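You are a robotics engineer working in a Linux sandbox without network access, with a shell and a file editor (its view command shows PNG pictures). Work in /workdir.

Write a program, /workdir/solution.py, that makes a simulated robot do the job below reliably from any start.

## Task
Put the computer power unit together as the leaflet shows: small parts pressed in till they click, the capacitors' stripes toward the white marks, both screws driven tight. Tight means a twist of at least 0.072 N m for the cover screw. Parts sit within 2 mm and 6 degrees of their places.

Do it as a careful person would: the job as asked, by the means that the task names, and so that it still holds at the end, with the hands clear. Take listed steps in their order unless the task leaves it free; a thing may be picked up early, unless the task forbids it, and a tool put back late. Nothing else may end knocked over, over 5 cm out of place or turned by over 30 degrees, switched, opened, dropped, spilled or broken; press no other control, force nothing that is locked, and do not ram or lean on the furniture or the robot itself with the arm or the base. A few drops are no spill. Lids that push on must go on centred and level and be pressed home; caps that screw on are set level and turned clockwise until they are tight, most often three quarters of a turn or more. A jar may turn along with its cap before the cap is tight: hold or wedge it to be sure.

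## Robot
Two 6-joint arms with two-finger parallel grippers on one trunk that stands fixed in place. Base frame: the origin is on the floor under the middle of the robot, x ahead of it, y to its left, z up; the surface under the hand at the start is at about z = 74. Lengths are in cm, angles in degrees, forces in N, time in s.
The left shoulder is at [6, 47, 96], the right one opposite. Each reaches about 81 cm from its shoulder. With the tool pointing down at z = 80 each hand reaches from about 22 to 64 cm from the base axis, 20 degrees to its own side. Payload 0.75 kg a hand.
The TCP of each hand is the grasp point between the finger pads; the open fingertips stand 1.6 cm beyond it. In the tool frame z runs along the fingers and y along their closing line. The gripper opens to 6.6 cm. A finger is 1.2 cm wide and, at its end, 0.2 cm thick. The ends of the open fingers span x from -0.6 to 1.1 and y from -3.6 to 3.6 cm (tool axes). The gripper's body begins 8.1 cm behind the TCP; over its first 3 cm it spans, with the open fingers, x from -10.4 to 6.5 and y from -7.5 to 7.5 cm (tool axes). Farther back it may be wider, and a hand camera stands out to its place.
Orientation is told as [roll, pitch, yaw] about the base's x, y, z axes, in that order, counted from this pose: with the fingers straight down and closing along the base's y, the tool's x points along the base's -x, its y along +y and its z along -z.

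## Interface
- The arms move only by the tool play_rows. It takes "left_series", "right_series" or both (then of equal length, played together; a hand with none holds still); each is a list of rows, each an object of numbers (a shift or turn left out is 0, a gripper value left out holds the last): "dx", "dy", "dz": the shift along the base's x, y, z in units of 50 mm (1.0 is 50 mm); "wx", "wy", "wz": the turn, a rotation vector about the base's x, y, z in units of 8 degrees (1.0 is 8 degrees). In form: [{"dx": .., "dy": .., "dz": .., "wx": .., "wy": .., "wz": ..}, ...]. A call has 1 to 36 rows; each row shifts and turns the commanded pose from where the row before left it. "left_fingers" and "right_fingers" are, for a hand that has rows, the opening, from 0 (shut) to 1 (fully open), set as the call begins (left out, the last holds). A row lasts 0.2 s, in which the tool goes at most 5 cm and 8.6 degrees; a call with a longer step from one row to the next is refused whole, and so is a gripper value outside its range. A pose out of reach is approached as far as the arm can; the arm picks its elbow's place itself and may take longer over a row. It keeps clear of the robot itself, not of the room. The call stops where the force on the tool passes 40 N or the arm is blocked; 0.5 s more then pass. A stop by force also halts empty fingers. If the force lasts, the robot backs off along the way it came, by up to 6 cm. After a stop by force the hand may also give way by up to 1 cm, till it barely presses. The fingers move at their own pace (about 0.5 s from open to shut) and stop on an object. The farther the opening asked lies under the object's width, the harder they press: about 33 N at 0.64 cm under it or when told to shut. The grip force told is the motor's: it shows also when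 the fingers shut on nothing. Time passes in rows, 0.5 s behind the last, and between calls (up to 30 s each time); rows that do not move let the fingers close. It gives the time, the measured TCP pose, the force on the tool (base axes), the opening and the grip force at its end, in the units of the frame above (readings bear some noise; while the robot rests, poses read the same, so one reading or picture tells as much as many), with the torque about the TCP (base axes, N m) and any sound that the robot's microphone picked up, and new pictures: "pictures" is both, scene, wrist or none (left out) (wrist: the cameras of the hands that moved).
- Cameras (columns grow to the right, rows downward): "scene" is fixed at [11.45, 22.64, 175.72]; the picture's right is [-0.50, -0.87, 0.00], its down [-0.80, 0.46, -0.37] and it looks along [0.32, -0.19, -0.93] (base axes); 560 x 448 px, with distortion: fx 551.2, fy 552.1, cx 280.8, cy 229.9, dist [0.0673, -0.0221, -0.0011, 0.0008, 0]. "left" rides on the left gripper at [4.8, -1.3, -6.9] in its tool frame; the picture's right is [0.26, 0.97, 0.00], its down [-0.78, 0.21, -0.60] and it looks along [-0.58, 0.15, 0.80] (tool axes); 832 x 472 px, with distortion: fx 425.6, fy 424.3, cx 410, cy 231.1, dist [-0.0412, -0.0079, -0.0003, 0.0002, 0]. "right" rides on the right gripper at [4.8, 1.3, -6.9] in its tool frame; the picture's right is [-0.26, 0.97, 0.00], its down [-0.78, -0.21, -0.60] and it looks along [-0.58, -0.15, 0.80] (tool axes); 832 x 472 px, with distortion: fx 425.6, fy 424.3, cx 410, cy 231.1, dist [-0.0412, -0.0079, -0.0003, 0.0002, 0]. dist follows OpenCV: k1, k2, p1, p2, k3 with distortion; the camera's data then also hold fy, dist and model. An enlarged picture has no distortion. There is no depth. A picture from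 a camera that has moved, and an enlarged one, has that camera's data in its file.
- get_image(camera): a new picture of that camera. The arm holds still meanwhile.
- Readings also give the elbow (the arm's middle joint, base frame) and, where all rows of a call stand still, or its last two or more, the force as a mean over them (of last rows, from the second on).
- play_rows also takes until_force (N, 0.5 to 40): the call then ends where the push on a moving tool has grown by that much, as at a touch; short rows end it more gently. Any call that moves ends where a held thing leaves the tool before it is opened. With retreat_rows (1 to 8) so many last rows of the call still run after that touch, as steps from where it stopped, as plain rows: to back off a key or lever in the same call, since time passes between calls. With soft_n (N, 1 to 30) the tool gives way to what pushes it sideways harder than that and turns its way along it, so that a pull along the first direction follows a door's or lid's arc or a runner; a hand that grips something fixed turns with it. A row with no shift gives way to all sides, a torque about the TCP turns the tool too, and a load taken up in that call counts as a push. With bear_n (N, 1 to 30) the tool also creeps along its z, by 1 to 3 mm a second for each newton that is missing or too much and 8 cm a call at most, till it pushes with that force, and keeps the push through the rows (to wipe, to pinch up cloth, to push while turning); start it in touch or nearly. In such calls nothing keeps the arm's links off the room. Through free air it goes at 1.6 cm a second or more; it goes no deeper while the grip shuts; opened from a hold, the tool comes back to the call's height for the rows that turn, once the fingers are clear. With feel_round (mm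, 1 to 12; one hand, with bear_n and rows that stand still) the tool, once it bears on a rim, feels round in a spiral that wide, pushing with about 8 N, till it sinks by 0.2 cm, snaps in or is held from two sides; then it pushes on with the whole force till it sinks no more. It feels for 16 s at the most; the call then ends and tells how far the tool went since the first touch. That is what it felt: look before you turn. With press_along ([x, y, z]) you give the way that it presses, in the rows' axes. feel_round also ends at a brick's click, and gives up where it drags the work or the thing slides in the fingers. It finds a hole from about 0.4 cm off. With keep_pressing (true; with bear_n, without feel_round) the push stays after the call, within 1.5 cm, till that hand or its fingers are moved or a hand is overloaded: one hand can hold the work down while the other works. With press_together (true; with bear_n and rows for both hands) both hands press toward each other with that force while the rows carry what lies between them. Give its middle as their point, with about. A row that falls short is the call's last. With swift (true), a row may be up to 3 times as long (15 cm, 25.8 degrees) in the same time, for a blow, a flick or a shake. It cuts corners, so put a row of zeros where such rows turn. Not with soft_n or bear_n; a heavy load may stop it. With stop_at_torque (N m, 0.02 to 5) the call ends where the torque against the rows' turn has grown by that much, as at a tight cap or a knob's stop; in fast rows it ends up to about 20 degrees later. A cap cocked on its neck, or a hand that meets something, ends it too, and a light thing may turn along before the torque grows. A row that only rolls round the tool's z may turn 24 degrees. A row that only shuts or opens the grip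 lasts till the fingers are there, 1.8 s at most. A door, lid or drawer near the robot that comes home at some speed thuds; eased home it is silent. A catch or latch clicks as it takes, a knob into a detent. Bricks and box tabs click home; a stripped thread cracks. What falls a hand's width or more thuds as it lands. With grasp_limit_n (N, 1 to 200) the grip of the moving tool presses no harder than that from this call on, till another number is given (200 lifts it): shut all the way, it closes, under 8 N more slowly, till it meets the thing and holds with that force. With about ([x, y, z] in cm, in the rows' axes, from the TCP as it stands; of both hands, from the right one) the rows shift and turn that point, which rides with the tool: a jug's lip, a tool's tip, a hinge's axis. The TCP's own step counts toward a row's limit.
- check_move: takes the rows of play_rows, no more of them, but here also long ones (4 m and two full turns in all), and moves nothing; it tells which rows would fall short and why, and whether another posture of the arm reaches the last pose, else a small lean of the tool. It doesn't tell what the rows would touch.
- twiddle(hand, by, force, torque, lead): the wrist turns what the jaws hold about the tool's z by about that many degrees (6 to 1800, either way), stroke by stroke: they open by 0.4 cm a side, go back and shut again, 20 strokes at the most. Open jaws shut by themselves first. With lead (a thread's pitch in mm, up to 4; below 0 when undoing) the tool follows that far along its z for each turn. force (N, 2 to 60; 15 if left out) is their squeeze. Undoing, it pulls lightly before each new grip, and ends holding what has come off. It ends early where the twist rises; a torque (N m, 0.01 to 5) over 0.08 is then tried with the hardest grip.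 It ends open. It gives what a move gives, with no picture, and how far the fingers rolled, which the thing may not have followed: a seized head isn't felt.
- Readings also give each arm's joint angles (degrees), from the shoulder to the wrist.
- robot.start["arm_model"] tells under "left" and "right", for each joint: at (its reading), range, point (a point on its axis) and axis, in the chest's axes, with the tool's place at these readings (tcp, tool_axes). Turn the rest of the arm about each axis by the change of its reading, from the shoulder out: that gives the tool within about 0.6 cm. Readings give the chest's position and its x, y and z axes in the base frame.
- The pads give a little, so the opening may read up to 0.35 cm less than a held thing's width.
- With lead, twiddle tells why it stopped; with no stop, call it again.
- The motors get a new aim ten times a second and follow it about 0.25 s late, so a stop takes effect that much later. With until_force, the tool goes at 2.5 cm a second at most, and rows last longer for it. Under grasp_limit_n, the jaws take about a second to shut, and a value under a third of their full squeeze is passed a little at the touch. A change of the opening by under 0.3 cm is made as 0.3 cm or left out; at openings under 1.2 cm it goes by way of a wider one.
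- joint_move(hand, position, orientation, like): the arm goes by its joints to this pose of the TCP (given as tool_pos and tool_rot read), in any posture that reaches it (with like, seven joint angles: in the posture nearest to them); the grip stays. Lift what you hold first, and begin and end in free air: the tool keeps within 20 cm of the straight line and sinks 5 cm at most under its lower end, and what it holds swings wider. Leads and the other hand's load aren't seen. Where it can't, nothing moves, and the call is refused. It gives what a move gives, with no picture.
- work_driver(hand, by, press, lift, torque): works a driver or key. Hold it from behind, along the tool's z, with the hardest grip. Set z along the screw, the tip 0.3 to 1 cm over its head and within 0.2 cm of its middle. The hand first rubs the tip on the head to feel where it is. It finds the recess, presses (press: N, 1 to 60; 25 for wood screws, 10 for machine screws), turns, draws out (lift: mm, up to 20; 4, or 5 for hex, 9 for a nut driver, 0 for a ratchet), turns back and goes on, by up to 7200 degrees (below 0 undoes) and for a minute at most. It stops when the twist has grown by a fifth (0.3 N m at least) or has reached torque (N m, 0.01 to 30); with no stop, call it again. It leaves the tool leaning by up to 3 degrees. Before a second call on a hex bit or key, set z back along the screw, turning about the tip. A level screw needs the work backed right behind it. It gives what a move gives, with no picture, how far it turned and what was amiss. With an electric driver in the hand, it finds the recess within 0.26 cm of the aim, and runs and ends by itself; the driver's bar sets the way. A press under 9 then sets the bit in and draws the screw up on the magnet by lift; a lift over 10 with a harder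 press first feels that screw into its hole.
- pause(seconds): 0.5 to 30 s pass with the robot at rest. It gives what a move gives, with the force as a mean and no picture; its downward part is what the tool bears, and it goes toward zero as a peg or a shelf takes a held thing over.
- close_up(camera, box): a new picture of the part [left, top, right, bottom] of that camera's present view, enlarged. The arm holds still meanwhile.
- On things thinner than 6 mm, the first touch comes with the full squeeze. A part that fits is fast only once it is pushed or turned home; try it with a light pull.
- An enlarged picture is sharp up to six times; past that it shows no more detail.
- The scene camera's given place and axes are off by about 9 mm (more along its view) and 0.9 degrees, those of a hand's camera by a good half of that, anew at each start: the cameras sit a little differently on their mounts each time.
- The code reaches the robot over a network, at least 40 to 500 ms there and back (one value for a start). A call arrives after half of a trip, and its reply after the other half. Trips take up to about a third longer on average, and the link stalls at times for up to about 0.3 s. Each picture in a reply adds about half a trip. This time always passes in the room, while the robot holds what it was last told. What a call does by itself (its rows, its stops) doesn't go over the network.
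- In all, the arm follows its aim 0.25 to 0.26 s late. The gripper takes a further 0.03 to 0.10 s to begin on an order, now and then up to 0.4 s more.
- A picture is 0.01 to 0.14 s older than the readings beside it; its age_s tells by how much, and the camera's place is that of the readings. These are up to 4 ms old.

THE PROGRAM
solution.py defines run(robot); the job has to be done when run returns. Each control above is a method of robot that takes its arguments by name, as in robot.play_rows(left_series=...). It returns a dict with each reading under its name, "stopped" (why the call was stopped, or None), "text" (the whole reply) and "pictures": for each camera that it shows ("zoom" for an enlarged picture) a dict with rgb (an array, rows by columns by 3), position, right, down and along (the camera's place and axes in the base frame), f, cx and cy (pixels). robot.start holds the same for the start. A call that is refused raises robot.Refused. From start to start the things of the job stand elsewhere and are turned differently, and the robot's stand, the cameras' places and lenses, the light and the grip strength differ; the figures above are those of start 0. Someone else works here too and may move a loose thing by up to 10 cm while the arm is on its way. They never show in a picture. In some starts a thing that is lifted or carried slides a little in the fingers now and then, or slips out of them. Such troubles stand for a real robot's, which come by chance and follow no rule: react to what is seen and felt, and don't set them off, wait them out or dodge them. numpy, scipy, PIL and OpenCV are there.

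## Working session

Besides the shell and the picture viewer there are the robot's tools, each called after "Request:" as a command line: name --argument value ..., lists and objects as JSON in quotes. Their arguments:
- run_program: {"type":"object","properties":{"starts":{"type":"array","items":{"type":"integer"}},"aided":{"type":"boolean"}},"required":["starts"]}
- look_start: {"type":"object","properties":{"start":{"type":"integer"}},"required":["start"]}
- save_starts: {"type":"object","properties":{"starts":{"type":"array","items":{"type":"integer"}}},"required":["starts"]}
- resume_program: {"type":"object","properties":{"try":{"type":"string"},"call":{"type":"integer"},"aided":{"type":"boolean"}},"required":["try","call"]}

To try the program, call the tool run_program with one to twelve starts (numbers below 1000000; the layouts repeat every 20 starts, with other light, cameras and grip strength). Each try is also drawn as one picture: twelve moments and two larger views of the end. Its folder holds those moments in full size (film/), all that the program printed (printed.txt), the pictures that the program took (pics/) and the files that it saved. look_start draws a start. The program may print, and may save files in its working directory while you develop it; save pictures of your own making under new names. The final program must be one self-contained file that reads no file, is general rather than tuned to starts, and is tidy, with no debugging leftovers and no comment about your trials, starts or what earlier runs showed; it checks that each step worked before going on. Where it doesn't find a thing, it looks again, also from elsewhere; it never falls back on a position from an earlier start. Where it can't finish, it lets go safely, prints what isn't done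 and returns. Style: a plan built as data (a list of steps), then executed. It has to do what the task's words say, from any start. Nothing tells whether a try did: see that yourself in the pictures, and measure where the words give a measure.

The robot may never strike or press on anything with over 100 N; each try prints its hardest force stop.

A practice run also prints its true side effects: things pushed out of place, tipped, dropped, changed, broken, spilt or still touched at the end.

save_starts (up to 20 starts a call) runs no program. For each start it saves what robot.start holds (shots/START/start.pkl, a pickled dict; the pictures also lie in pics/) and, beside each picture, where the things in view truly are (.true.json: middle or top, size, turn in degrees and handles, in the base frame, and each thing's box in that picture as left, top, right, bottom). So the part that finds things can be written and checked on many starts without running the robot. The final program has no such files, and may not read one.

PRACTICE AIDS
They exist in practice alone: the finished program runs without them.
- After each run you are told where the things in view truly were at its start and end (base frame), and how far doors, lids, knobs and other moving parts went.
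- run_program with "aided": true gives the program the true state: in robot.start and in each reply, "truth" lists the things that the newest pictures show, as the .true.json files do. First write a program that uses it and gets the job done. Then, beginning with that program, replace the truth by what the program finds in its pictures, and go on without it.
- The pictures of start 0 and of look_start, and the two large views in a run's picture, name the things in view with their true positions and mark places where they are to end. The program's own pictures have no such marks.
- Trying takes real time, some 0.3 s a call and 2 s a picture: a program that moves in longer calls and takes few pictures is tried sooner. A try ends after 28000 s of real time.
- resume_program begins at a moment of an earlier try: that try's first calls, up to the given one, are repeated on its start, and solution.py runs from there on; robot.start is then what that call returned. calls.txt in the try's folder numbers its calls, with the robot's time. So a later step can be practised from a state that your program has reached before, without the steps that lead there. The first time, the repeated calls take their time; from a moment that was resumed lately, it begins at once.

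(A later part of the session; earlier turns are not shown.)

View /workdir/v/a.png

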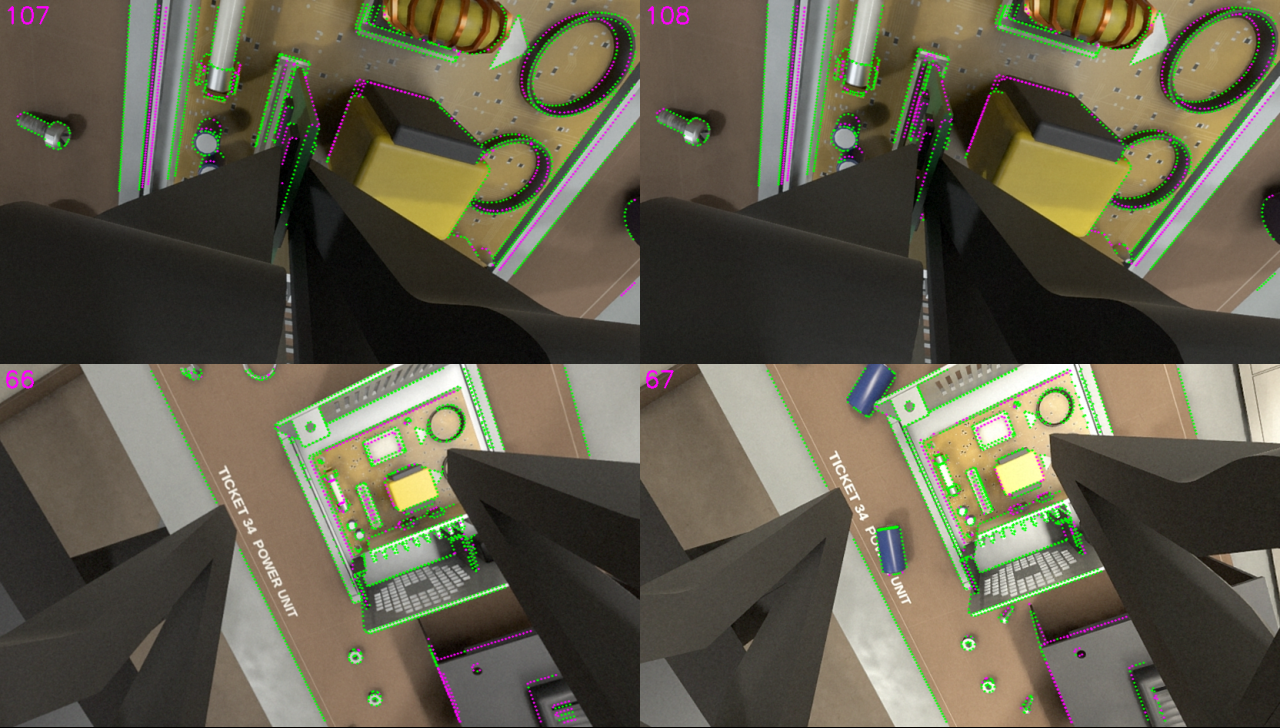

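```bash
cd /workdir && wc -l src/*.py && cat src/j_moving.py
```

```text
   131 src/a_geom.py
   109 src/b_mesh.py
   178 src/c_models.py
   366 src/d_vision.py
   190 src/e_arm.py
   157 src/f_terrain.py
   201 src/g_scene.py
   293 src/h_search.py
   181 src/i_grasp.py
   279 src/j_moving.py
   344 src/k_handling.py
   270 src/l_screws.py
    71 src/m_plan.py
  2770 total
# ---------------------------------------------------------------- moving

PARKED = pose((28, 48, 110), tool_rotation(0))


def for_side(tool, side):
    """A pose of the left hand in the base frame, mirrored where it is for the right one."""
    mirror = np.diag([1, SIDES[side], 1, 1])
    return mirror @ tool @ mirror


def swing_high(arm, tool):
    """Go to a pose in the base frame that lies high over the table, before anything is known."""
    raised = arm.kinematics.backward(shifted(arm.reading, max(0.0, 106 - arm.reading[2, 3]) * Z))
    raised = raised if np.isfinite(raised).all() else arm.joints - (0, 10, 0, 0, 0, 0)
    if not arm.follow([*arch(arm.joints, raised, 0), *arch(raised, arm.kinematics.backward(for_side(tool, arm.side)), 3)]):
        raise Trouble(f'the {arm.side} arm cannot move freely')


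def carry_to(scene, arm, goal, opening=None):
    """Take a hand, and what it holds, to a pose by a way that is clear."""
    outline, hold = hand_outline(arm.opening), scene.hold
    if opening is not None:
        outline = np.vstack([outline, hand_outline(opening)[:2 * len(FINGER)]])
    if hold and hold.arm is arm:
        mesh = MESHES[kind_of(hold.name)]
        points = carry(hold.in_hand(), surface_points(mesh, int(45 * mesh.radius))[0])
        outline = np.vstack([outline, np.c_[points, np.ones(len(points))]])
    path = way_to(arm, goal, scene.terrain(arm), outline)
    if path is None:
        raise Trouble(f'the {arm.side} hand finds no clear way')
    fingers = {} if opening is None else {arm.side + '_fingers': min(opening / FULL_OPENING, 1.0)}
    stretching = np.flatnonzero(np.diff([joints[2] < 50 for joints in path], prepend=arm.joints[2] < 50))
    for leg in np.split(path, stretching[:1]):
        if len(leg) and not arm.follow(list(leg), **fingers):
            raise Trouble(f'the {arm.side} hand was stopped on its way')


def park(scene, arm):
    if norm(gap(arm.reading, for_side(PARKED, arm.side))[:3]) > 8:
        carry_to(scene, arm, arm.ends()[0] @ for_side(PARKED, arm.side))


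def travel(scene, arm, goal, opening=None):
    """Take a hand to a pose once the other hand has left the bench."""
    for other in scene.arms.values():
        if other is not arm:
            park(scene, other)
    carry_to(scene, arm, goal, opening)


def tip_error(arm, goal, point):
    """The step that is left to the goal, for a point given in the tool's axes."""
    return gap(arm.tool() @ pose(point), goal @ pose(point))


def glide(arm, goal, pace=0.5):
    """Move the hand straight to a pose nearby; tells whether nothing stopped it."""
    return arm.follow(straight(arm, arm.tool(), goal, pace))


def inch(arm, step, point, shoulder, rows=1, **options):
    """Make a small step with the wrist, which is finest, and with the shoulder if told; the other joints stay stuck."""
    used, weights = [1, 3, 4, 5][not shoulder:], np.array([1, 1, 1 if shoulder else 0.1, 0.02, 0.02, 0.05])
    effect, change = lever(arm.tool()[:3, :3] @ point) @ arm.jacobian(), np.zeros(6)
    change[used] = np.linalg.lstsq(effect[:, used] * weights[:, None], step * weights, rcond=None)[0]
    return arm.follow([arm.joints + change * (k + 1) / rows for k in range(rows)], fine=True, **options)


def lower(arm, goal, point, rows=4):
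    """Let a point of the hand down to a goal that it may touch something on the way to."""
    return inch(arm, tip_error(arm, goal, point), point, True, rows, touching=True)


def trim(arm, goal, point, tolerance, height=0.25):
    """Bring a point of the hand to its goal, within a tolerance sideways and another in height."""
    for _ in range(10):
        error = tip_error(arm, goal, point)
        if norm(error[:2]) > 0.6 or abs(error[2]) > 1.5 or norm(error[3:]) > 2.0:
            free = glide(arm, goal)
        elif norm(error[:2]) > tolerance or abs(error[2]) > height:
            free = inch(arm, 0.85 * error, point, abs(error[2]) > height, 1 + int(abs(error[2]) / 0.3))
        else:
            break
        if not free:
            glide(arm, shifted(arm.tool(), 1.0 * Z))
            raise Trouble(f'the {arm.side} hand was stopped short of its goal')


def bearing(arm, point, force, joints=None):
    """The lead of the joints that makes a point of the hand push down with a force."""
    effect = lever(arm.tool(joints)[:3, :3] @ point) @ arm.jacobian(joints)
    return -np.degrees(effect[2]) * force / 100 / STIFFNESS


def touch_down(arm, goal, point):
    """Let a point of the hand down in short steps till it bears on something; tells whether it got as low as a goal first.

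    A step that stalls is followed by a plain push, since more steps would drag the point sideways.
    """
    left, force = -tip_error(arm, goal, point)[2], 0.0
    while left > 0.05 and force <= 5.0:
        if force:
            arm.follow([arm.joints], True, bearing(arm, point, force)[None], fine=True)
        else:
            inch(arm, np.r_[-np.clip(left, 0.15, 0.25) * Z, 0, 0, 0], point, True, touching=True)
        before, left = left, -tip_error(arm, goal, point)[2]
        force = 0.0 if before - left > 0.09 else force + 2.5
    return left < 0.15


def press(arm, point, most):
    """Push down with a point of the hand, harder and harder, till a snap is heard. The wrist is kept from yielding.

    The robot stops a push at 40 N, so the hardest ones are short.
    """
    start, lead, stiffening = arm.joints, arm.lead - arm.push, np.zeros(6)
    for force in (5, 10, 15, 20, 25, 30, 42, 54):
        if force > most or arm.clicked:
            break
        resting = start + lead
        pushing = resting + bearing(arm, point, force) + stiffening
        arm.play([pushing] * 3 if force <= 30 else [resting] * 3 + [pushing] * 2 + [resting])
        stiffening += (start - arm.joints) * (0, 0, 0, 1, 1, 0) * (force <= 30)
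    arm.play([arm.joints + lead] * 2)
    arm.push = np.zeros(6)


# ---------------------------------------------------------------- looking round

OVERVIEWS = [pose((25, 20, 113), tool_rotation(-15, -10)), pose((30, 16, 112), tool_rotation(-5, -5))]
SURVEY_SPOTS = {'left': [(7, 30), (-8, 28), (10, 8), (-9, 6)], 'right': [(-9, -6), (10, -8), (9, -30), (-7, -22)]}
PARTS = ['board', 'cover', 'fan', 'capacitor 1', 'capacitor 2', 'choke', 'card', 'fuse', 'screw 1', 'screw 2']
VIEW_ROTATIONS = np.array([tool_rotation(yaw, lean, roll) for yaw in range(-180, 180, 20)
                           for lean in (-36, -24, -12, 0, 12, 24, 36) for roll in (-15, 0, 15)])
NUDGED = spread_of(0.06, 0.06, 0.03, 0.7, 0.7, 1.5)


def poses_with(point, target):
    """Tool poses of many rotations that bring a point of the hand to a target."""
    tools = np.tile(np.eye(4), (len(VIEW_ROTATIONS), 1, 1))
    tools[:, :3, :3], tools[:, :3, 3] = VIEW_ROTATIONS, target - VIEW_ROTATIONS @ point
    return tools


def viewpoints(scene, arm, target, distance, slants):
    """For each slant, the handiest poses from which a hand's camera sees a point from about that way."""
    terrain, ray = scene.terrain(arm), unit(FINGERTIP - arm.mount[:3, 3])
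    tools = poses_with(arm.mount[:3, 3] + distance * ray, target)
    joints = arm.joints_for(tools)
    cost = strain(joints) + 0.004 * np.abs(joints - arm.joints).sum(1)
    fine = np.flatnonzero(np.isfinite(cost))
    fine = fine[(terrain.clearance(tools[fine], hand_outline(FULL_OPENING), 3) > 0)
                & (terrain.forearm_clearance(arm, joints[fine]) > 0)]
    tools = tools[fine]
    cost = cost[fine] + 12 * ~scene.terrain(arm, ['driver']).in_sight((tools @ arm.mount)[:, :3, 3], target)
    choices = []
    for slant in slants:
        total = cost + (np.degrees(np.arccos(np.clip(-tools[:, :3, :3] @ ray @ unit(slant), -1, 1))) / 18)**2
        choices += [(total[k], arm, tools[k]) for k in np.argsort(total)[:4]]
    return choices


def go_and_see(scene, arms, target, distance, slants=(Z,)):
    """Bring the handiest of these hands to where it sees a point; returns that arm, or None."""
    choices = [choice for arm in arms for choice in viewpoints(scene, arm, np.asarray(target, float), distance, slants)]
    for _, arm, tool in sorted(choices, key=lambda choice: choice[0]):
        if arm.may_reach(arm.joints_for(tool)):
            travel(scene, arm, tool, FULL_OPENING)
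            return arm
    return None


def take_stock(scene, arm, fit):
    """Forget the loose parts that a wide view shows to be gone, and look in it for those that are missing."""
    if not scene.registered(fit):
        return
    for name in PARTS:
        share, count = fit.support(name)
        if count > 25 and share < 0.3 and scene.beliefs[name].parent == 'world':
            scene.forget(name)
    given_up = set()
    for name in PARTS:
        if name not in scene.beliefs and kind_of(name) not in given_up and not spot_part(scene, arm, fit.views[0], name):
            given_up.add(kind_of(name))


def look_down(scene, arms, spot, distance=27, slant=Z):
    arm = go_and_see(scene, arms, spot, distance, [slant])
    if arm:
        take_stock(scene, arm, scene.look(arm))
    return arm


def get_bearings(scene):
    """Calibrate each hand's camera high over the bench, find the bench with it, and look the bench over."""
    swing_high(scene.arms['right'], PARKED)
    for arm in scene.arms.values():
        for tool in OVERVIEWS:
            swing_high(arm, tool)
            try:
                fit = scene.register(arm, scene.calibrate_camera(arm))
                break
            except Trouble:
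                if tool is OVERVIEWS[-1]:
                    raise
        take_stock(scene, arm, fit)
        for spot in SURVEY_SPOTS[arm.side]:
            look_down(scene, [arm], (*spot, 0))
        park(scene, arm)


def top_of(scene, name):
    """The middle of a part's top, where it is or was last seen."""
    place, mesh = scene.pose_of(name) if name in scene.beliefs else scene.last_seen[name], MESHES[kind_of(name)]
    return np.r_[carry(place, mesh.middle)[:2], carry(place, mesh.points)[:, 2].max() - 0.3]


def look_where_lost(scene, name):
    """Look from two sides at the spot under which a part was last seen."""
    terrain, spot, views = scene.terrain(scene.arms['left']), top_of(scene, name), []
    spot[2] = min(terrain.heights[terrain.cells(spot)] + 1.0, spot[2])
    reach, side = max(4.5, 1.2 * MESHES[kind_of(name)].radius), Z
    for _ in range(2):
        arm = go_and_see(scene, scene.arms.values(), spot, 13 + 1.5 * reach, [side] if side is Z else [side + 0.7 * way for way in (X, -X, Y, -Y)])
        if arm:
            fit = scene.look(arm, spot + corners(*[(-reach, reach)] * 2, [0]))
            views.append(fit.views[-1].pinned(fit.poses))
            side = unit(views[-1].mount[:3, 3] - spot)
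    spot_fallen(scene, views, terrain, name)


def find(scene, name):
    """Make sure from above that a part is where it was; if it or a tall part has gone, search the bench."""
    def lost():
        return sorted({name, *TALL_PARTS} - set(scene.beliefs))

    for missing in lost():
        if missing in scene.taken_from:
            look_where_lost(scene, missing)
    near = top_of(scene, name) if name in scene.beliefs or name in scene.last_seen else np.zeros(3)
    near[2] = near[2] * (name in scene.beliefs)
    arm = look_down(scene, scene.arms.values(), near)
    if arm and name in scene.beliefs and norm(top_of(scene, name) - near) < 1 and not is_big(kind_of(name)):
        with contextlib.suppress(Trouble):
            see_resting(scene, arm, name, False)
    grid = ((-10, -1, 8, 17), range(-42, 43, 12)) if name in scene.dropped else ((-10, 1, 12), range(-32, 33, 13))
    spots = sorted(corners(*grid, [0]), key=lambda spot: norm(spot - near))
    for slant, spot in itertools.product((Z, Z + 0.5 * Y), spots):
        if not lost():
            return
        look_down(scene, scene.arms.values(), spot, 25, slant)
    if lost():
        raise Trouble(f'the {lost()[0]} is not to be found')


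def see_resting(scene, arm, name, wide=True):
    """Look at a part that lies free, and make sure that it is still there."""
    scene.loosen(name, NUDGED)
    fit = scene.look(arm, scene.outline_of(name, 2.0), wide, name)
    if fit.support(name)[0] < 0.5:
        scene.lose_track(name)
        raise Trouble(f'the {name} is not where it was')
    return fit


def examine(scene, name):
    """Look at the marked face of a fan or capacitor, to tell which way round it is."""
    face = scene.pose_of(name)[:3, 1 if name == 'fan' else 2]
    slants = [Z] if abs(face[2]) > 0.7 else [Z + face, Z - face]
    for distance in (15, 19, 23):
        arm = go_and_see(scene, scene.arms.values(), top_of(scene, name), distance + MESHES[kind_of(name)].radius, slants)
        views = see_resting(scene, arm, name).views if arm else None
        place = facing_shown(scene, views[-1], name) if arm else None
        if place is not None:
            scene.put(name, scene.beliefs[name].parent, place, (0.08, 0.08, 0.08, 2, 2, 2))
            scene.adopt(arm, scene.fit(arm, views).refine(5, 4))
            return
    raise Trouble(f'no picture shows which way round the {name} is')
```

```bash
cd /workdir && cat src/k_handling.py
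```

```text
# ---------------------------------------------------------------- handling

# A part rides on parent at one of the seats. Its foot gets there by way of the gates, which are shifts from the seat.
# It is held up at the height rim if it misses its way in, and sinks below the height inside if it finds it.
# It is let go at the height drop, and pressed with up to force, at its top if by the fingertips.
Fitting = namedtuple('Fitting', 'parent seats rim inside gates drop force top snaps', defaults=((), 0.0, 0, None, False))
CARD_HOLDER = Fitting('world', [HELD_READY['card'][0]], rim=1.6, inside=0.9, drop=0.2)
FINGER_FRICTION = 30
# Where the way in is felt for: along the camera's line of sight, which is least sure, and across it.
PROBES = 0.16 * np.array([(0, 0), (0, 0), (1, 0), (-1, 0), (0, 1), (0, -1), (2, 0), (-2, 0), (1, 1), (-1, -1), (1, -1), (-1, 1)])


def gates_of(fitting):
    return np.array([*fitting.gates, (0, 0, fitting.rim + 0.45)])


def miss_of(name, seat, place):
    """How far a part is from a seat; a big one counts as high as its tilt lifts its edge."""
    miss, kind = gap(seat, place), kind_of(name)
    return miss[:3] + is_big(kind) * 0.7 * MESHES[kind].radius * math.radians(norm(miss[3:5])) * Z


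class Hold:
    """A part in a hand, from taking it up to letting it go."""

    def __init__(self, scene, arm, name, grasp):
        self.scene, self.arm, self.name, self.grasp = scene, arm, name, grasp
        self.rest, self.pinch = scene.pose_of(name), carry(inverse(grasp.tool), grasp.point)

    def in_hand(self):
        return self.scene.beliefs[self.name].mean

    def tool_for(self, place, shift=(0, 0, 0)):
        """The pose of the hand that brings the part to a place."""
        return shifted(place, shift) @ inverse(self.in_hand())

    def as_held(self):
        """The grasp as it has turned out."""
        return self.grasp._replace(tool=inverse(self.in_hand()), span=self.arm.gape())

    def grips(self):
        """Whether the fingers stand as far apart as they do round the part."""
        return max(self.grasp.width - 0.45, 0.08) < self.arm.opening < self.grasp.span + 0.25

    def doubt(self, in_hand, scale):
        """How far the part may have slid between the fingers, mostly up or down, and turned about where they pinch it."""
        to_origin, slide = lever(in_hand[:3, 3] - self.pinch), np.r_[0.09 * self.arm.tool()[2, :3] * (1, 0, 1), 0, 0, 0]
        return scale**2 * to_origin @ (spread_of(0.02, 0.03, 0.02, 0.7, 3.0, 0.7) + np.outer(slide, slide)) @ to_origin.T

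    def widest_opening(self, tool):
        """How far the fingers can open round the part without touching what stands next to it."""
        terrain, least = self.scene.terrain(self.arm), min(self.grasp.span + 2 * LEAST_PLAY, FULL_OPENING)
        for opening in np.arange(roomy_opening(self.grasp), least, -0.2):
            outline = hand_outline(opening)
            if terrain.clearance(tool[None], outline - np.outer(outline[:, 3] == 0, (0, 0, 0.16, 0)), 1)[0] > 0:
                return opening
        return least

    def see(self, around=(), wide=False, shift=0.7):
        """Look at the part together with what lies around its goal, allowing that it has shifted so much in the hand."""
        scene, arm, name = self.scene, self.arm, self.name
        if not self.grips():
            raise Trouble(f'the {name} has slipped')
        scene.loosen(name, self.doubt(self.in_hand(), shift))
        around = np.vstack([scene.outline_of(name, 0.5), *around])
        return scene.look(arm, around, wide, name, 0.55 if shift < 1 else 1.0).support(name)[0]

    def pick(self):
        """Take the part and lift it clear of its place."""
        scene, arm, name, grasp, pinch = self.scene, self.arm, self.name, self.grasp, self.pinch

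        def goal(height):
            return shifted(scene.pose_of(name) @ grasp.tool, height * Z)

        opening = self.widest_opening(goal(0))
        travel(scene, arm, goal(3.5), opening)
        see_resting(scene, arm, name)
        glide(arm, goal(1.4))
        trim(arm, goal(1.1), pinch, 0.15, 0.45)
        see_resting(scene, arm, name, False)
        trim(arm, goal(-tip_error(arm, goal(0), pinch)[2]), pinch, 0.08)
        trim(arm, goal(0), pinch, 0.1, 0.12)
        arm.set_opening(0.0, 5)
        if not self.grips():
            arm.set_opening(opening, 4)
            glide(arm, goal(3.5))
            scene.lose_track(name)
            raise Trouble(f'the fingers did not close on the {name}')
        before = inverse(arm.tool()) @ scene.pose_of(name)
        squared = 1.0 if arm.opening < grasp.width + 0.15 else 0.4
        rotation = turn(squared * np.degrees(np.cross(before[:3, :3] @ grasp.axis, Y))) @ before[:3, :3]
        in_hand = pose(carry(before, grasp.point) * (1, 0, 1) - rotation @ grasp.point, rotation)
        doubt = self.doubt(in_hand, 0.7) + spread_of(0.05, 0, 0.05, 0, 0, 0)
        scene.beliefs[name] = Belief(name, arm.side, in_hand, doubt * (1 + 4 * (grasp.span - grasp.width))**2)
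        scene.hold, scene.taken_from[name] = self, self.rest
        if not glide(arm, shifted(arm.tool(), 3.0 * Z)):
            raise Trouble(f'the {name} does not come up')
        self.see()

    def let_go(self, parent):
        """Open the fingers where the part now rests, and raise them clear of it."""
        self.scene.put(self.name, parent, self.scene.pose_of(self.name), (0.1, 0.1, 0.1, 2, 2, 2))
        self.scene.hold = None
        self.arm.set_opening(self.widest_opening(self.arm.tool()), 4)
        glide(self.arm, shifted(self.arm.tool(), 3.0 * Z))

    def set_down(self, place):
        """Rest the part on the bench."""
        scene, arm, name, pinch = self.scene, self.arm, self.name, self.pinch
        travel(scene, arm, self.tool_for(place, 2.0 * Z))
        self.see(wide=True)
        glide(arm, self.tool_for(place, 0.7 * Z))
        trim(arm, self.tool_for(place, 0.5 * Z), pinch, 0.3, 0.3)
        inch(arm, tip_error(arm, self.tool_for(place, -0.15 * Z), pinch) * (0, 0, 1, 1, 1, 1), pinch, True, 4, touching=True)
        self.let_go('world')
        scene.put(name, 'world', shifted(place, (scene.pose_of(name) - place)[:3, 3] * (1, 1, 0)), resting_doubt(kind_of(name)))
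        see_resting(scene, arm, name)

    def has_slid(self, place):
        """Whether the part sits so askew in the fingers that the hand has no room to bring it to a place."""
        slide = gap(self.grasp.tool @ pose(self.pinch), self.as_held().tool @ pose(self.pinch))
        if norm(slide[:3]) < 0.25 and norm(slide[3:]) < 6:
            return False
        return np.isinf(grasp_costs(self.arm, self.scene.terrain(self.arm), place[None], [self.as_held()], 1.0)[0, 0])

    def insert(self, seat, fitting):
        """Take the part through its gates, feel for its way in, press it and let go."""
        scene, arm, name = self.scene, self.arm, self.name

        def place():
            return scene.pose_of(fitting.parent) @ seat

        def goal(shift):
            return self.tool_for(place(), shift)

        def look(wide=False, shift=0.7):
            around = [scene.outline_of(name, 1.5, place())]
            if self.see(around, wide, shift) < 0.5 and not is_big(kind_of(name)) and self.see(around, True, 3.0) < 0.5:
                raise Trouble(f'the {name} has turned in the fingers')
            return miss_of(name, place(), scene.pose_of(name))

        def foot():
            return self.in_hand()[:3, 3]

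        def is_inside(miss):
            return norm((miss - aim)[:2]) < 0.35 and miss[2] < inside

        gates, aim, inside = gates_of(fitting), np.zeros(3), fitting.inside
        travel(scene, arm, goal(gates[0] + 1.5 * Z))
        look(True)
        ray = unit(scene.pose_of(name)[:3, 3] - (arm.tool() @ arm.mount)[:3, 3])
        for probe in np.c_[PROBES, np.zeros(len(PROBES))] @ turn(heading(ray) * Z).T:
            if self.has_slid(shifted(place(), fitting.drop * Z)):
                raise Trouble(f'the {name} has slid in the fingers')
            for gate in gates + aim + probe:
                glide(arm, goal(gate))
                trim(arm, goal(gate), foot(), 0.15)
                look()
                trim(arm, goal(gate), foot(), 0.05, 0.25)
            if fitting.rim - fitting.drop > 2 and touch_down(arm, goal((fitting.rim - 0.7) * Z), foot()):
                glide(arm, goal((fitting.drop + 0.7) * Z), 0.3)
            touch_down(arm, goal((fitting.drop - 0.25) * Z), foot())
            miss = look()
            if arm.clicked or is_inside(miss):
                press(arm, self.pinch, min(fitting.force, FINGER_FRICTION) * (not fitting.drop))
                if arm.clicked or not fitting.snaps or is_inside(miss := look(shift=3.0)):
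                    break
            elif abs(miss[2] - fitting.rim) < 0.45:
                # The part stands on the rim. What its height is seen wrong by tells the error along the line of sight.
                aim = np.clip((miss[2] - fitting.rim) * np.r_[ray[:2] * ray[2] / (ray[2]**2 + 0.04), 1], -0.35, 0.35)
                inside = max(inside, miss[2] - (fitting.rim - fitting.inside) / 2 - 0.04)
            gates, inside = gates[-1:], max(inside, min(inside + 0.03, fitting.inside + 0.15))
            glide(arm, shifted(arm.tool(), max(gates[0, 2] + aim[2] - miss[2], 0.5) * Z))
        else:
            raise Trouble(f'the {name} does not go in')
        self.let_go(fitting.parent)
        scene.put(name, fitting.parent, place(), (0.1, 0.1, 0.1 + 0.15 * fitting.drop, 1, 1, 1))

    def has_lost(self):
        """Whether the part has slipped out of the fingers."""
        self.arm.set_opening(0.0)
        if self.arm.opening < 0.08:
            self.scene.hold = None
        return self.scene.hold is None

    def put_aside(self):
        """Put the part on a free spot where it is easily taken again, or note that it has slipped out."""
        scene, arm, name = self.scene, self.arm, self.name
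        if self.has_lost():
            scene.forget(name)
            scene.dropped.add(name)
            return
        self.grasp = self.as_held()._replace(width=arm.gape())
        if name == 'card' and is_upright(self.rest):
            self.insert(CARD_HOLDER.seats[0], CARD_HOLDER)
            return
        places = staging_places(kind_of(name), scene.terrain(arm), self.rest)
        costs = np.min([grasp_costs(arm, scene.terrain(arm), pose(height * Z) @ places, [self.grasp], 3.0)[:, 0] + 10 * height
                        for height in (0.4, 0.8, 1.3)], 0)
        costs += 0.03 * np.linalg.norm(places[:, :3, 3] - arm.tool()[:3, 3], axis=1)
        best = np.argsort(costs)[:24]
        costs = costs[best] + np.minimum(handiness(scene, name, places[best]), 10)
        if np.isinf(costs.min(initial=np.inf)):
            raise Trouble(f'there is no place to put the {name} down')
        self.set_down(places[best[np.argmin(costs)]])

    def abandon(self):
        """Lower the part onto whatever is under it, and let go."""
        scene, arm = self.scene, self.arm
        points = np.vstack([carry(scene.pose_of(self.name), MESHES[kind_of(self.name)].points),
                            carry(arm.tool(), hand_outline(arm.opening)[:, :3])])
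        glide(arm, shifted(arm.tool(), -max(scene.terrain(arm).room(points, 0).min(), 0) * Z))
        self.let_go('world')


def push_home(scene, name, spot, force):
    """Press on a spot of a part with shut fingertips; returns the arm that did."""
    place, parent = scene.beliefs[name].mean, scene.beliefs[name].parent
    arms, tools = list(scene.arms.values()), poses_with(FINGERTIP, carry(scene.pose_of(name), spot) + 0.3 * Z)
    leans = np.degrees(np.arccos(-tools[:, 2, 2]))
    costs = [stance_costs(arm, scene.terrain(arm), tools, 0.0, 3.0) + (leans / 25)**2 for arm in arms]
    side, best = np.unravel_index(np.argmin(costs), np.shape(costs))
    if np.isinf(costs[side][best]):
        raise Trouble(f'no fingertip reaches the top of the {name}')

    def goal(height):
        top = carry(scene.pose_of(name), spot)
        top[2] = max(top[2], carry(scene.pose_of(parent) @ place, spot)[2])
        return poses_with(FINGERTIP, top + height * Z)[best]

    arm = arms[side]
    travel(scene, arm, goal(2.0), 2.5)
    see_resting(scene, arm, name)
    arm.set_opening(0.0)
    glide(arm, goal(0.9))
    trim(arm, goal(0.7), FINGERTIP, 0.12, 0.3)
    touch_down(arm, goal(-0.7), FINGERTIP)
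    press(arm, FINGERTIP, force)
    glide(arm, goal(3.0))
    arm.set_opening(3.0)
    return arm


def free_seats(scene, name, fitting):
    """The seats that no other part of the kind has taken."""
    taken = [belief.mean for other, belief in scene.beliefs.items()
             if other != name and kind_of(other) == kind_of(name) and belief.parent == fitting.parent]
    return np.array([seat for seat in fitting.seats if all(norm((seat - place)[:2, 3]) > 1 for place in taken)])


def sits_right(scene, arm, name, fitting):
    """Whether a hand that is over a part sees it in one of its seats."""
    scene.loosen(name, NUDGED)
    if scene.look(arm, scene.outline_of(name, 2.0), True, name).support(name)[0] < 0.52:
        see_resting(scene, go_and_see(scene, scene.arms.values(), top_of(scene, name), 22) or arm, name)
    place = scene.beliefs[name].mean
    seat = min(fitting.seats, key=lambda seat: norm(gap(seat, place) * (9, 9, 9, 1, 1, 1)))
    miss = miss_of(name, seat, place)
    return norm(miss[:2]) < 0.15 + 0.04 * MESHES[kind_of(name)].radius and miss[2] < 0.45 and norm(gap(seat, place)[3:]) < 10


def persist(scene, attempt, *arguments):
    """Repeat an attempt till it tells that it is done; after a setback, empty the hand and start over."""
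    setbacks = []
    for count in range(20):
        try:
            if scene.hold and count:
                scene.hold.put_aside()
            if attempt(scene, *arguments):
                return
        except Trouble as trouble:
            print(f'Setback: {trouble}.')
            scene.loosen('case', spread_of(0.1, 0.1, 0, 0, 0, 0.7))
            setbacks.append(str(trouble))
            if setbacks.count(str(trouble)) > 3:
                raise
    raise Trouble('it takes too many moves')


def hands_empty(scene):
    return scene.hold is None


def take_up(scene, name, move):
    hold = Hold(scene, move.arm, name, move.grasp)
    with shunning(move.arm, hold.rest @ move.grasp.tool):
        hold.pick()
    return hold


@contextlib.contextmanager
def shunning(arm, tool):
    """If what is done here goes wrong, other poses of the hand are preferred from now on."""
    try:
        yield
    except Trouble:
        arm.failed_poses.append(tool)
        raise


def free_up(scene, names):
    """Take up a part that would be hard to get at once the unit is shut; tells whether none is left that can be."""
    for name in names:
        if name not in scene.beliefs:
            find(scene, name)
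        if handiness(scene, name, [scene.pose_of(name)])[0] > CRAMPED:
            find(scene, name)
            move = plan_fetch(scene, name)
            if move:
                take_up(scene, name, move)
                return False
    return True


def install(scene, name, fitting):
    """Move a part to its seat, or to the bench where one grasp cannot do it; tells whether it is seated."""
    find(scene, name)
    if kind_of(name) in ('fan', 'capacitor'):
        examine(scene, name)
    goals = pose(fitting.drop * Z) @ scene.pose_of(fitting.parent) @ free_seats(scene, name, fitting)
    move = plan_move(scene, name, goals, gates_of(fitting)[0][2] + 1.5 - fitting.drop)
    if not move:
        move = plan_fetch(scene, name)
        if not move:
            raise Trouble(f'no hand can take the {name}')
        take_up(scene, name, move)
        return False
    seat = inverse(scene.pose_of(fitting.parent)) @ shifted(move.target, -fitting.drop * Z)
    hold, arm = take_up(scene, name, move), move.arm
    for other in scene.arms.values():
        other.clicked = False
    with shunning(arm, move.target @ move.grasp.tool):
        if not move.final:
            hold.set_down(move.target)
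            return False
        hold.insert(seat, fitting)
    if fitting.top and not arm.clicked:
        arm = push_home(scene, name, fitting.top, fitting.force)
    if fitting.snaps and not arm.clicked:
        raise Trouble(f'the {name} has not clicked')
    if not fitting.snaps and not sits_right(scene, arm, name, fitting):
        raise Trouble(f'the {name} does not sit right')
    scene.put(name, fitting.parent, scene.pose_of(fitting.parent) @ seat, (0.05, 0.05, 0.03, *[2 / MESHES[kind_of(name)].radius] * 3))
    return True
```

```bash
cd /workdir && cat src/e_arm.py src/m_plan.py
```

```text
# ---------------------------------------------------------------- arms

SIDES = {'left': 1, 'right': -1}
FULL_OPENING = 6.6
ROW_SHIFT, ROW_TURN = 5.0, 8.0
FRICTION_BAND = np.array([0.2, 0.58, 0.24, 0.06, 0.05, 0.15])
ROCKING = np.array([0, 0, 0, 0, 0, 1.2])
GRAVITY_SAG = np.array([0.0, -1.4, -0.2, 0.0, 0.0, 0.0])
STIFFNESS = np.array([0.75, 4.6, 4.0, 0.52, 0.85, 0.18])
WANDER = np.array([0.05, 0.05, 0.05, 0.2, 0.2, 0.2])


class Trouble(Exception):
    """A step went wrong; the text tells how."""


def camera_pose(picture):
    axes = np.c_[picture['right'], picture['down'], picture['along']]
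    return pose(picture['position'], Rotation.from_matrix(axes).as_matrix())


def as_row(step):
    return dict(zip(('dx', 'dy', 'dz', 'wx', 'wy', 'wz'), (step / np.repeat([ROW_SHIFT, ROW_TURN], 3)).tolist()))


def rows_between(start, end):
    step = gap(start, end)
    count = int(max(norm(step[:3]) / ROW_SHIFT, norm(step[3:]) / ROW_TURN) / 0.95) + 1
    return [as_row(step / count)] * count


class Motors:
    """Drives an arm by its joint readings.

    A joint moves only once its command is ahead of it by its friction band. That
    lead is tracked, and is added to each move in the way that the joint has to go.
    """

    def __init__(self, robot, side):
        self.robot, self.side = robot, side
        self.kinematics = Kinematics((6.0, 47.0 * SIDES[side], 96.0), -SIDES[side])
        self.lead, self.push, self.clicked = np.zeros(6), np.zeros(6), False
        self.read(robot.start)

    def read(self, reply):
        side = self.side
        rotation = Rotation.from_euler('xyz', reply[side + '_tool_rot'], degrees=True).as_matrix() @ DOWN
        self.reply = reply
        self.locate(pose(reply[side + '_tool_pos'], rotation))
        self.opening = reply[side + '_gripper_width']
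        self.force = np.array(reply.get(side + '_mean force', reply[side + '_force']))
        self.clicked |= 'snap' in reply['text'] or 'click' in reply['text']

    def locate(self, reading):
        self.reading, self.joints = reading, self.kinematics.backward(reading)

    def crept(self, note, news):
        """Note where the arm is after it has stood still: its joints creep towards the command meanwhile."""
        command = self.joints + self.lead
        note(news)
        self.lead = command - self.joints

    def leverage(self, joints):
        """How much each joint is loaded, against a hand that is 50 cm out."""
        return np.array([1, norm((self.kinematics.forward(joints)[:3, 3] - self.kinematics.shoulder)[:2]) / 50, 1, 1, 1, 1])

    def rows(self, commands):
        tools = [self.kinematics.forward(q + GRAVITY_SAG * self.leverage(q)) for q in [self.joints + self.lead, *commands]]
        return [row for start, end in zip(tools, tools[1:]) for row in rows_between(start, end)]

    def play(self, commands, fine=False, **options):
        """Lead the command through these joint angles; tells whether every row was played.

        The robot ignores steps under about a millimetre, so fine moves rock the hand a little as they go.
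        """
        if not np.isfinite(commands).all():
            raise Trouble(f'the {self.side} hand cannot reach that far')
        if fine:
            commands = [q + ROCKING * (-1)**k for k, q in enumerate(commands + commands[-1:])] + commands[-1:]
        rows = self.rows(commands)
        for first in range(0, len(rows), 36):
            self.read(self.robot.play_rows(**{self.side + '_series': rows[first:first + 36]}, **options))
            if self.reply['stopped'] or 'out of reach' in self.reply['text']:
                self.lead, self.push = np.zeros(6), np.zeros(6)
                return False
        self.lead = commands[-1] - self.joints
        return True

    def follow(self, path, touching=False, pushes=None, **options):
        """Move along these joint angles, with a further lead for each if it is to push; tells whether every row was played."""
        band = FRICTION_BAND * self.leverage(path[-1])
        lead, way, commands = self.lead - self.push, np.zeros(6), []
        last = turned = self.joints
        for joints in path:
            now = np.where(np.abs(joints - last) > 0.03, np.sign(joints - last), 0)
            turned = np.where(now * way < 0, last, turned)
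            way, last = np.where(now, now, way), np.where(now, joints, last)
            lead = np.where(now, now * np.maximum(band, now * lead), lead)
            commands.append(joints + lead)
        pushes = np.zeros((len(commands), 6)) if pushes is None else pushes
        commands, self.push = list(commands + pushes), pushes[-1]
        if not self.play(commands + commands[-1:], **options):
            return False
        if not touching:
            self.lead = np.where((self.joints - turned) * way > 0.1, way * band, self.lead)
        return True

    def ease(self):
        """Have the next move begin without the lead that has built up against something."""
        self.push = self.lead

    def set_opening(self, width, wait=3):
        fingers = {self.side + '_fingers': float(np.clip(width / FULL_OPENING, 0, 1))}
        self.play([self.joints + self.lead] * wait, **fingers)

    def gape(self):
        """The true gap between the fingers; the reading is less while they squeeze."""
        return self.opening + 0.15 * (self.reply[self.side + '_finger_force'] > 15)

    def may_reach(self, joints):
        """Whether the robot finds this posture clear of its own body."""
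        tools = [self.kinematics.forward(q) for q in np.linspace(self.joints, joints, 8)]
        rows = [as_row(gap(start, end)) for start, end in zip(tools, tools[1:])]
        return "robot's body" not in self.robot.check_move(**{self.side + '_series': rows})['text']


class Arm(Motors):
    """An arm in the world's axes. A Kalman filter learns, from each look, where the hand truly is.

    Its state holds four errors of six numbers each: of the robot's stand, of the
    joint readings, of the hand on the wrist, and a small rest that wanders as the arm moves.
    """

    def __init__(self, robot, side):
        self.errors, self.stand = np.zeros(24), np.eye(4)
        self.doubt = spread_of(1.5, 1.5, 1, 0.4, 0.4, 2, *[2.0] * 6, *[0.12] * 3, *[0.7] * 3, *WANDER)
        self.reading, self.failed_poses = None, []
        super().__init__(robot, side)
        self.mount = self.told_mount = inverse(self.reading) @ camera_pose(robot.start['pictures'][side])

    def locate(self, reading):
        before = self.reading
        super().locate(reading)
        if before is not None:
            kept = math.exp(-norm(gap(before, self.reading) / np.repeat([8.0, 25.0], 3)))
            fade = np.r_[np.ones(18), np.full(6, kept)]
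            self.errors *= fade
            self.doubt *= np.outer(fade, fade)
            self.doubt[18:, 18:] += (1 - kept**2) * spread_of(*WANDER)

    def unsettle(self, slack):
        """Allow that the hand is this much farther off than usual, as it is in a new kind of posture."""
        self.doubt[18:, 18:] += spread_of(*[slack] * 3, *[1.5 * slack] * 3)

    def ends(self):
        stand, _, hand, wander = self.errors.reshape(4, 6)
        return nudged(np.eye(4), stand) @ self.stand, nudged(np.eye(4), hand + wander)

    def tool(self, joints=None):
        stand, hand = self.ends()
        return stand @ self.kinematics.forward((self.joints if joints is None else joints) + self.errors[6:12]) @ hand

    def joints_for(self, tools):
        stand, hand = self.ends()
        return self.kinematics.backward(inverse(stand) @ tools @ inverse(hand)) - self.errors[6:12]

    def jacobian(self, joints=None):
        joints = self.joints if joints is None else joints
        return both(self.ends()[0]) @ self.kinematics.jacobian(joints + self.errors[6:12])

    def spine(self):
        """Points along the hand and the forearm."""
        tool, points, _ = self.kinematics.chain(self.joints + self.errors[6:12])
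        return carry(self.ends()[0], np.linspace([tool[:3, 3], points[3]], points[[3, 2]], 4).reshape(-1, 3))

    def sensitivity(self):
        tool = self.tool()
        return np.hstack([lever(tool[:3, 3]), self.jacobian(), both(tool), both(tool)])

    def belief(self):
        rows = self.sensitivity()
        return Belief(self.side, 'world', self.tool(), rows @ self.doubt @ rows.T)

    def learn(self, belief):
        """Take over what a fit made of this arm's own belief."""
        rows, before = self.sensitivity(), self.belief().spread
        gain = self.doubt @ rows.T @ np.linalg.inv(before)
        for _ in range(3):
            self.errors += gain @ gap(self.tool(), belief.mean)
        self.doubt -= gain @ (before - belief.spread) @ gain.T
# ---------------------------------------------------------------- the plan


def spun(position, count):
    """Seats at one position, turned in so many even steps."""
    return [pose(position, turn(360 * k / count * Z)) for k in range(count)]


SCREWS = ['screw 1', 'screw 2']
SCREW_SEATS = [seat for sign in (1, -1) for seat in spun((sign * SCREW_HOLE[0], sign * SCREW_HOLE[1], COVER_TOP - 0.72), 24)]
SCREW_FITTING = Fitting('cover', SCREW_SEATS, rim=0.78, inside=0.22, drop=0.2)
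BOARD_GATES = [(0, -0.5, 8.6), (0, -0.5, 6.2), (0, 0.45, 4.8), (0, 0.3, 2.5)]

PLAN = [
    ('look the bench over', get_bearings),
    ('have the screws within reach', persist, free_up, SCREWS),
    ('set the supply board on its pegs', persist, install, 'board',
     Fitting('case', spun(BOARD_SEAT, 1), rim=0.95, inside=0.5, gates=BOARD_GATES, force=15)),
    ('press in the fuse', persist, install, 'fuse',
     Fitting('board', spun((*FUSE_CLIPS, 1.07), 1), rim=0.52, inside=0.36, force=42, top=(0, 0, 0.31), snaps=True)),
    ('press in the choke', persist, install, 'choke',
     Fitting('board', spun((*CHOKE_SOCKET, 0.08), 2), rim=0.55, inside=0.25, force=54, top=(0, 0, 3.31), snaps=True)),
    ('press in the control card', persist, install, 'card',
     Fitting('board', spun((*CARD_SLOT, 0.15), 1), rim=0.56, inside=0.36, force=42, top=(0, 0, 4.63), snaps=True)),
    ('press in the first capacitor', persist, install, 'capacitor 1',
     Fitting('board', spun((*RINGS[1], 0.08), 1), rim=0.42, inside=0.3, force=42, top=(0, 0, 4.0), snaps=True)),
    ('press in the second capacitor', persist, install, 'capacitor 2',
     Fitting('board', spun((*RINGS[0], 0.08), 1), rim=0.42, inside=0.3, force=42, top=(0, 0, 4.0), snaps=True)),
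    ('slide in the fan', persist, install, 'fan',
     Fitting('case', spun((*FAN_SLOT, 0.25), 1), rim=4.8, inside=2.2, gates=[(0, 0.45, 8.7)], drop=1.6, force=20, top=(0, 0, 8.02))),
    ('have the screws within reach still', persist, free_up, SCREWS),
    ('put on the cover', persist, install, 'cover',
     Fitting('case', spun(COVER_SEAT, 2), rim=0.8, inside=0.6, gates=[(0, 0, 8.3)], force=10)),
    ('set the first screw in its hole', persist, install, 'screw 1', SCREW_FITTING),
    ('run the first screw down', persist, run_down, 'screw 1'),
    ('set the second screw in its hole', persist, install, 'screw 2', SCREW_FITTING),
    ('run the second screw down', persist, run_down, 'screw 2'),
    ('drive the first screw tight', tighten, 'screw 1'),
    ('drive the second screw tight', tighten, 'screw 2'),
    ('put the driver back', persist, hands_empty),
]


def abandon_part(scene):
    if scene.hold:
        scene.hold.abandon()


def leave(scene):
    """Get the hands empty and clear of the work."""
    for step, *arguments in [(persist, hands_empty), (abandon_part,)] + [(park, arm) for arm in scene.arms.values()]:
        try:
            step(scene, *arguments)
        except Exception as trouble:
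            print(f'Trouble in clearing the hands: {trouble}.')


def carry_out(scene, steps):
    for number, (title, step, *arguments) in enumerate(steps):
        try:
            step(scene, *arguments)
        except Exception as trouble:
            print(f'Could not {title}: {trouble}.')
            print('Not done:', '; '.join(step[0] for step in steps[number:]) + '.')
            break
        print(f'Done: {title}.')
    leave(scene)


def run(robot):
    carry_out(Scene(robot), PLAN)
```

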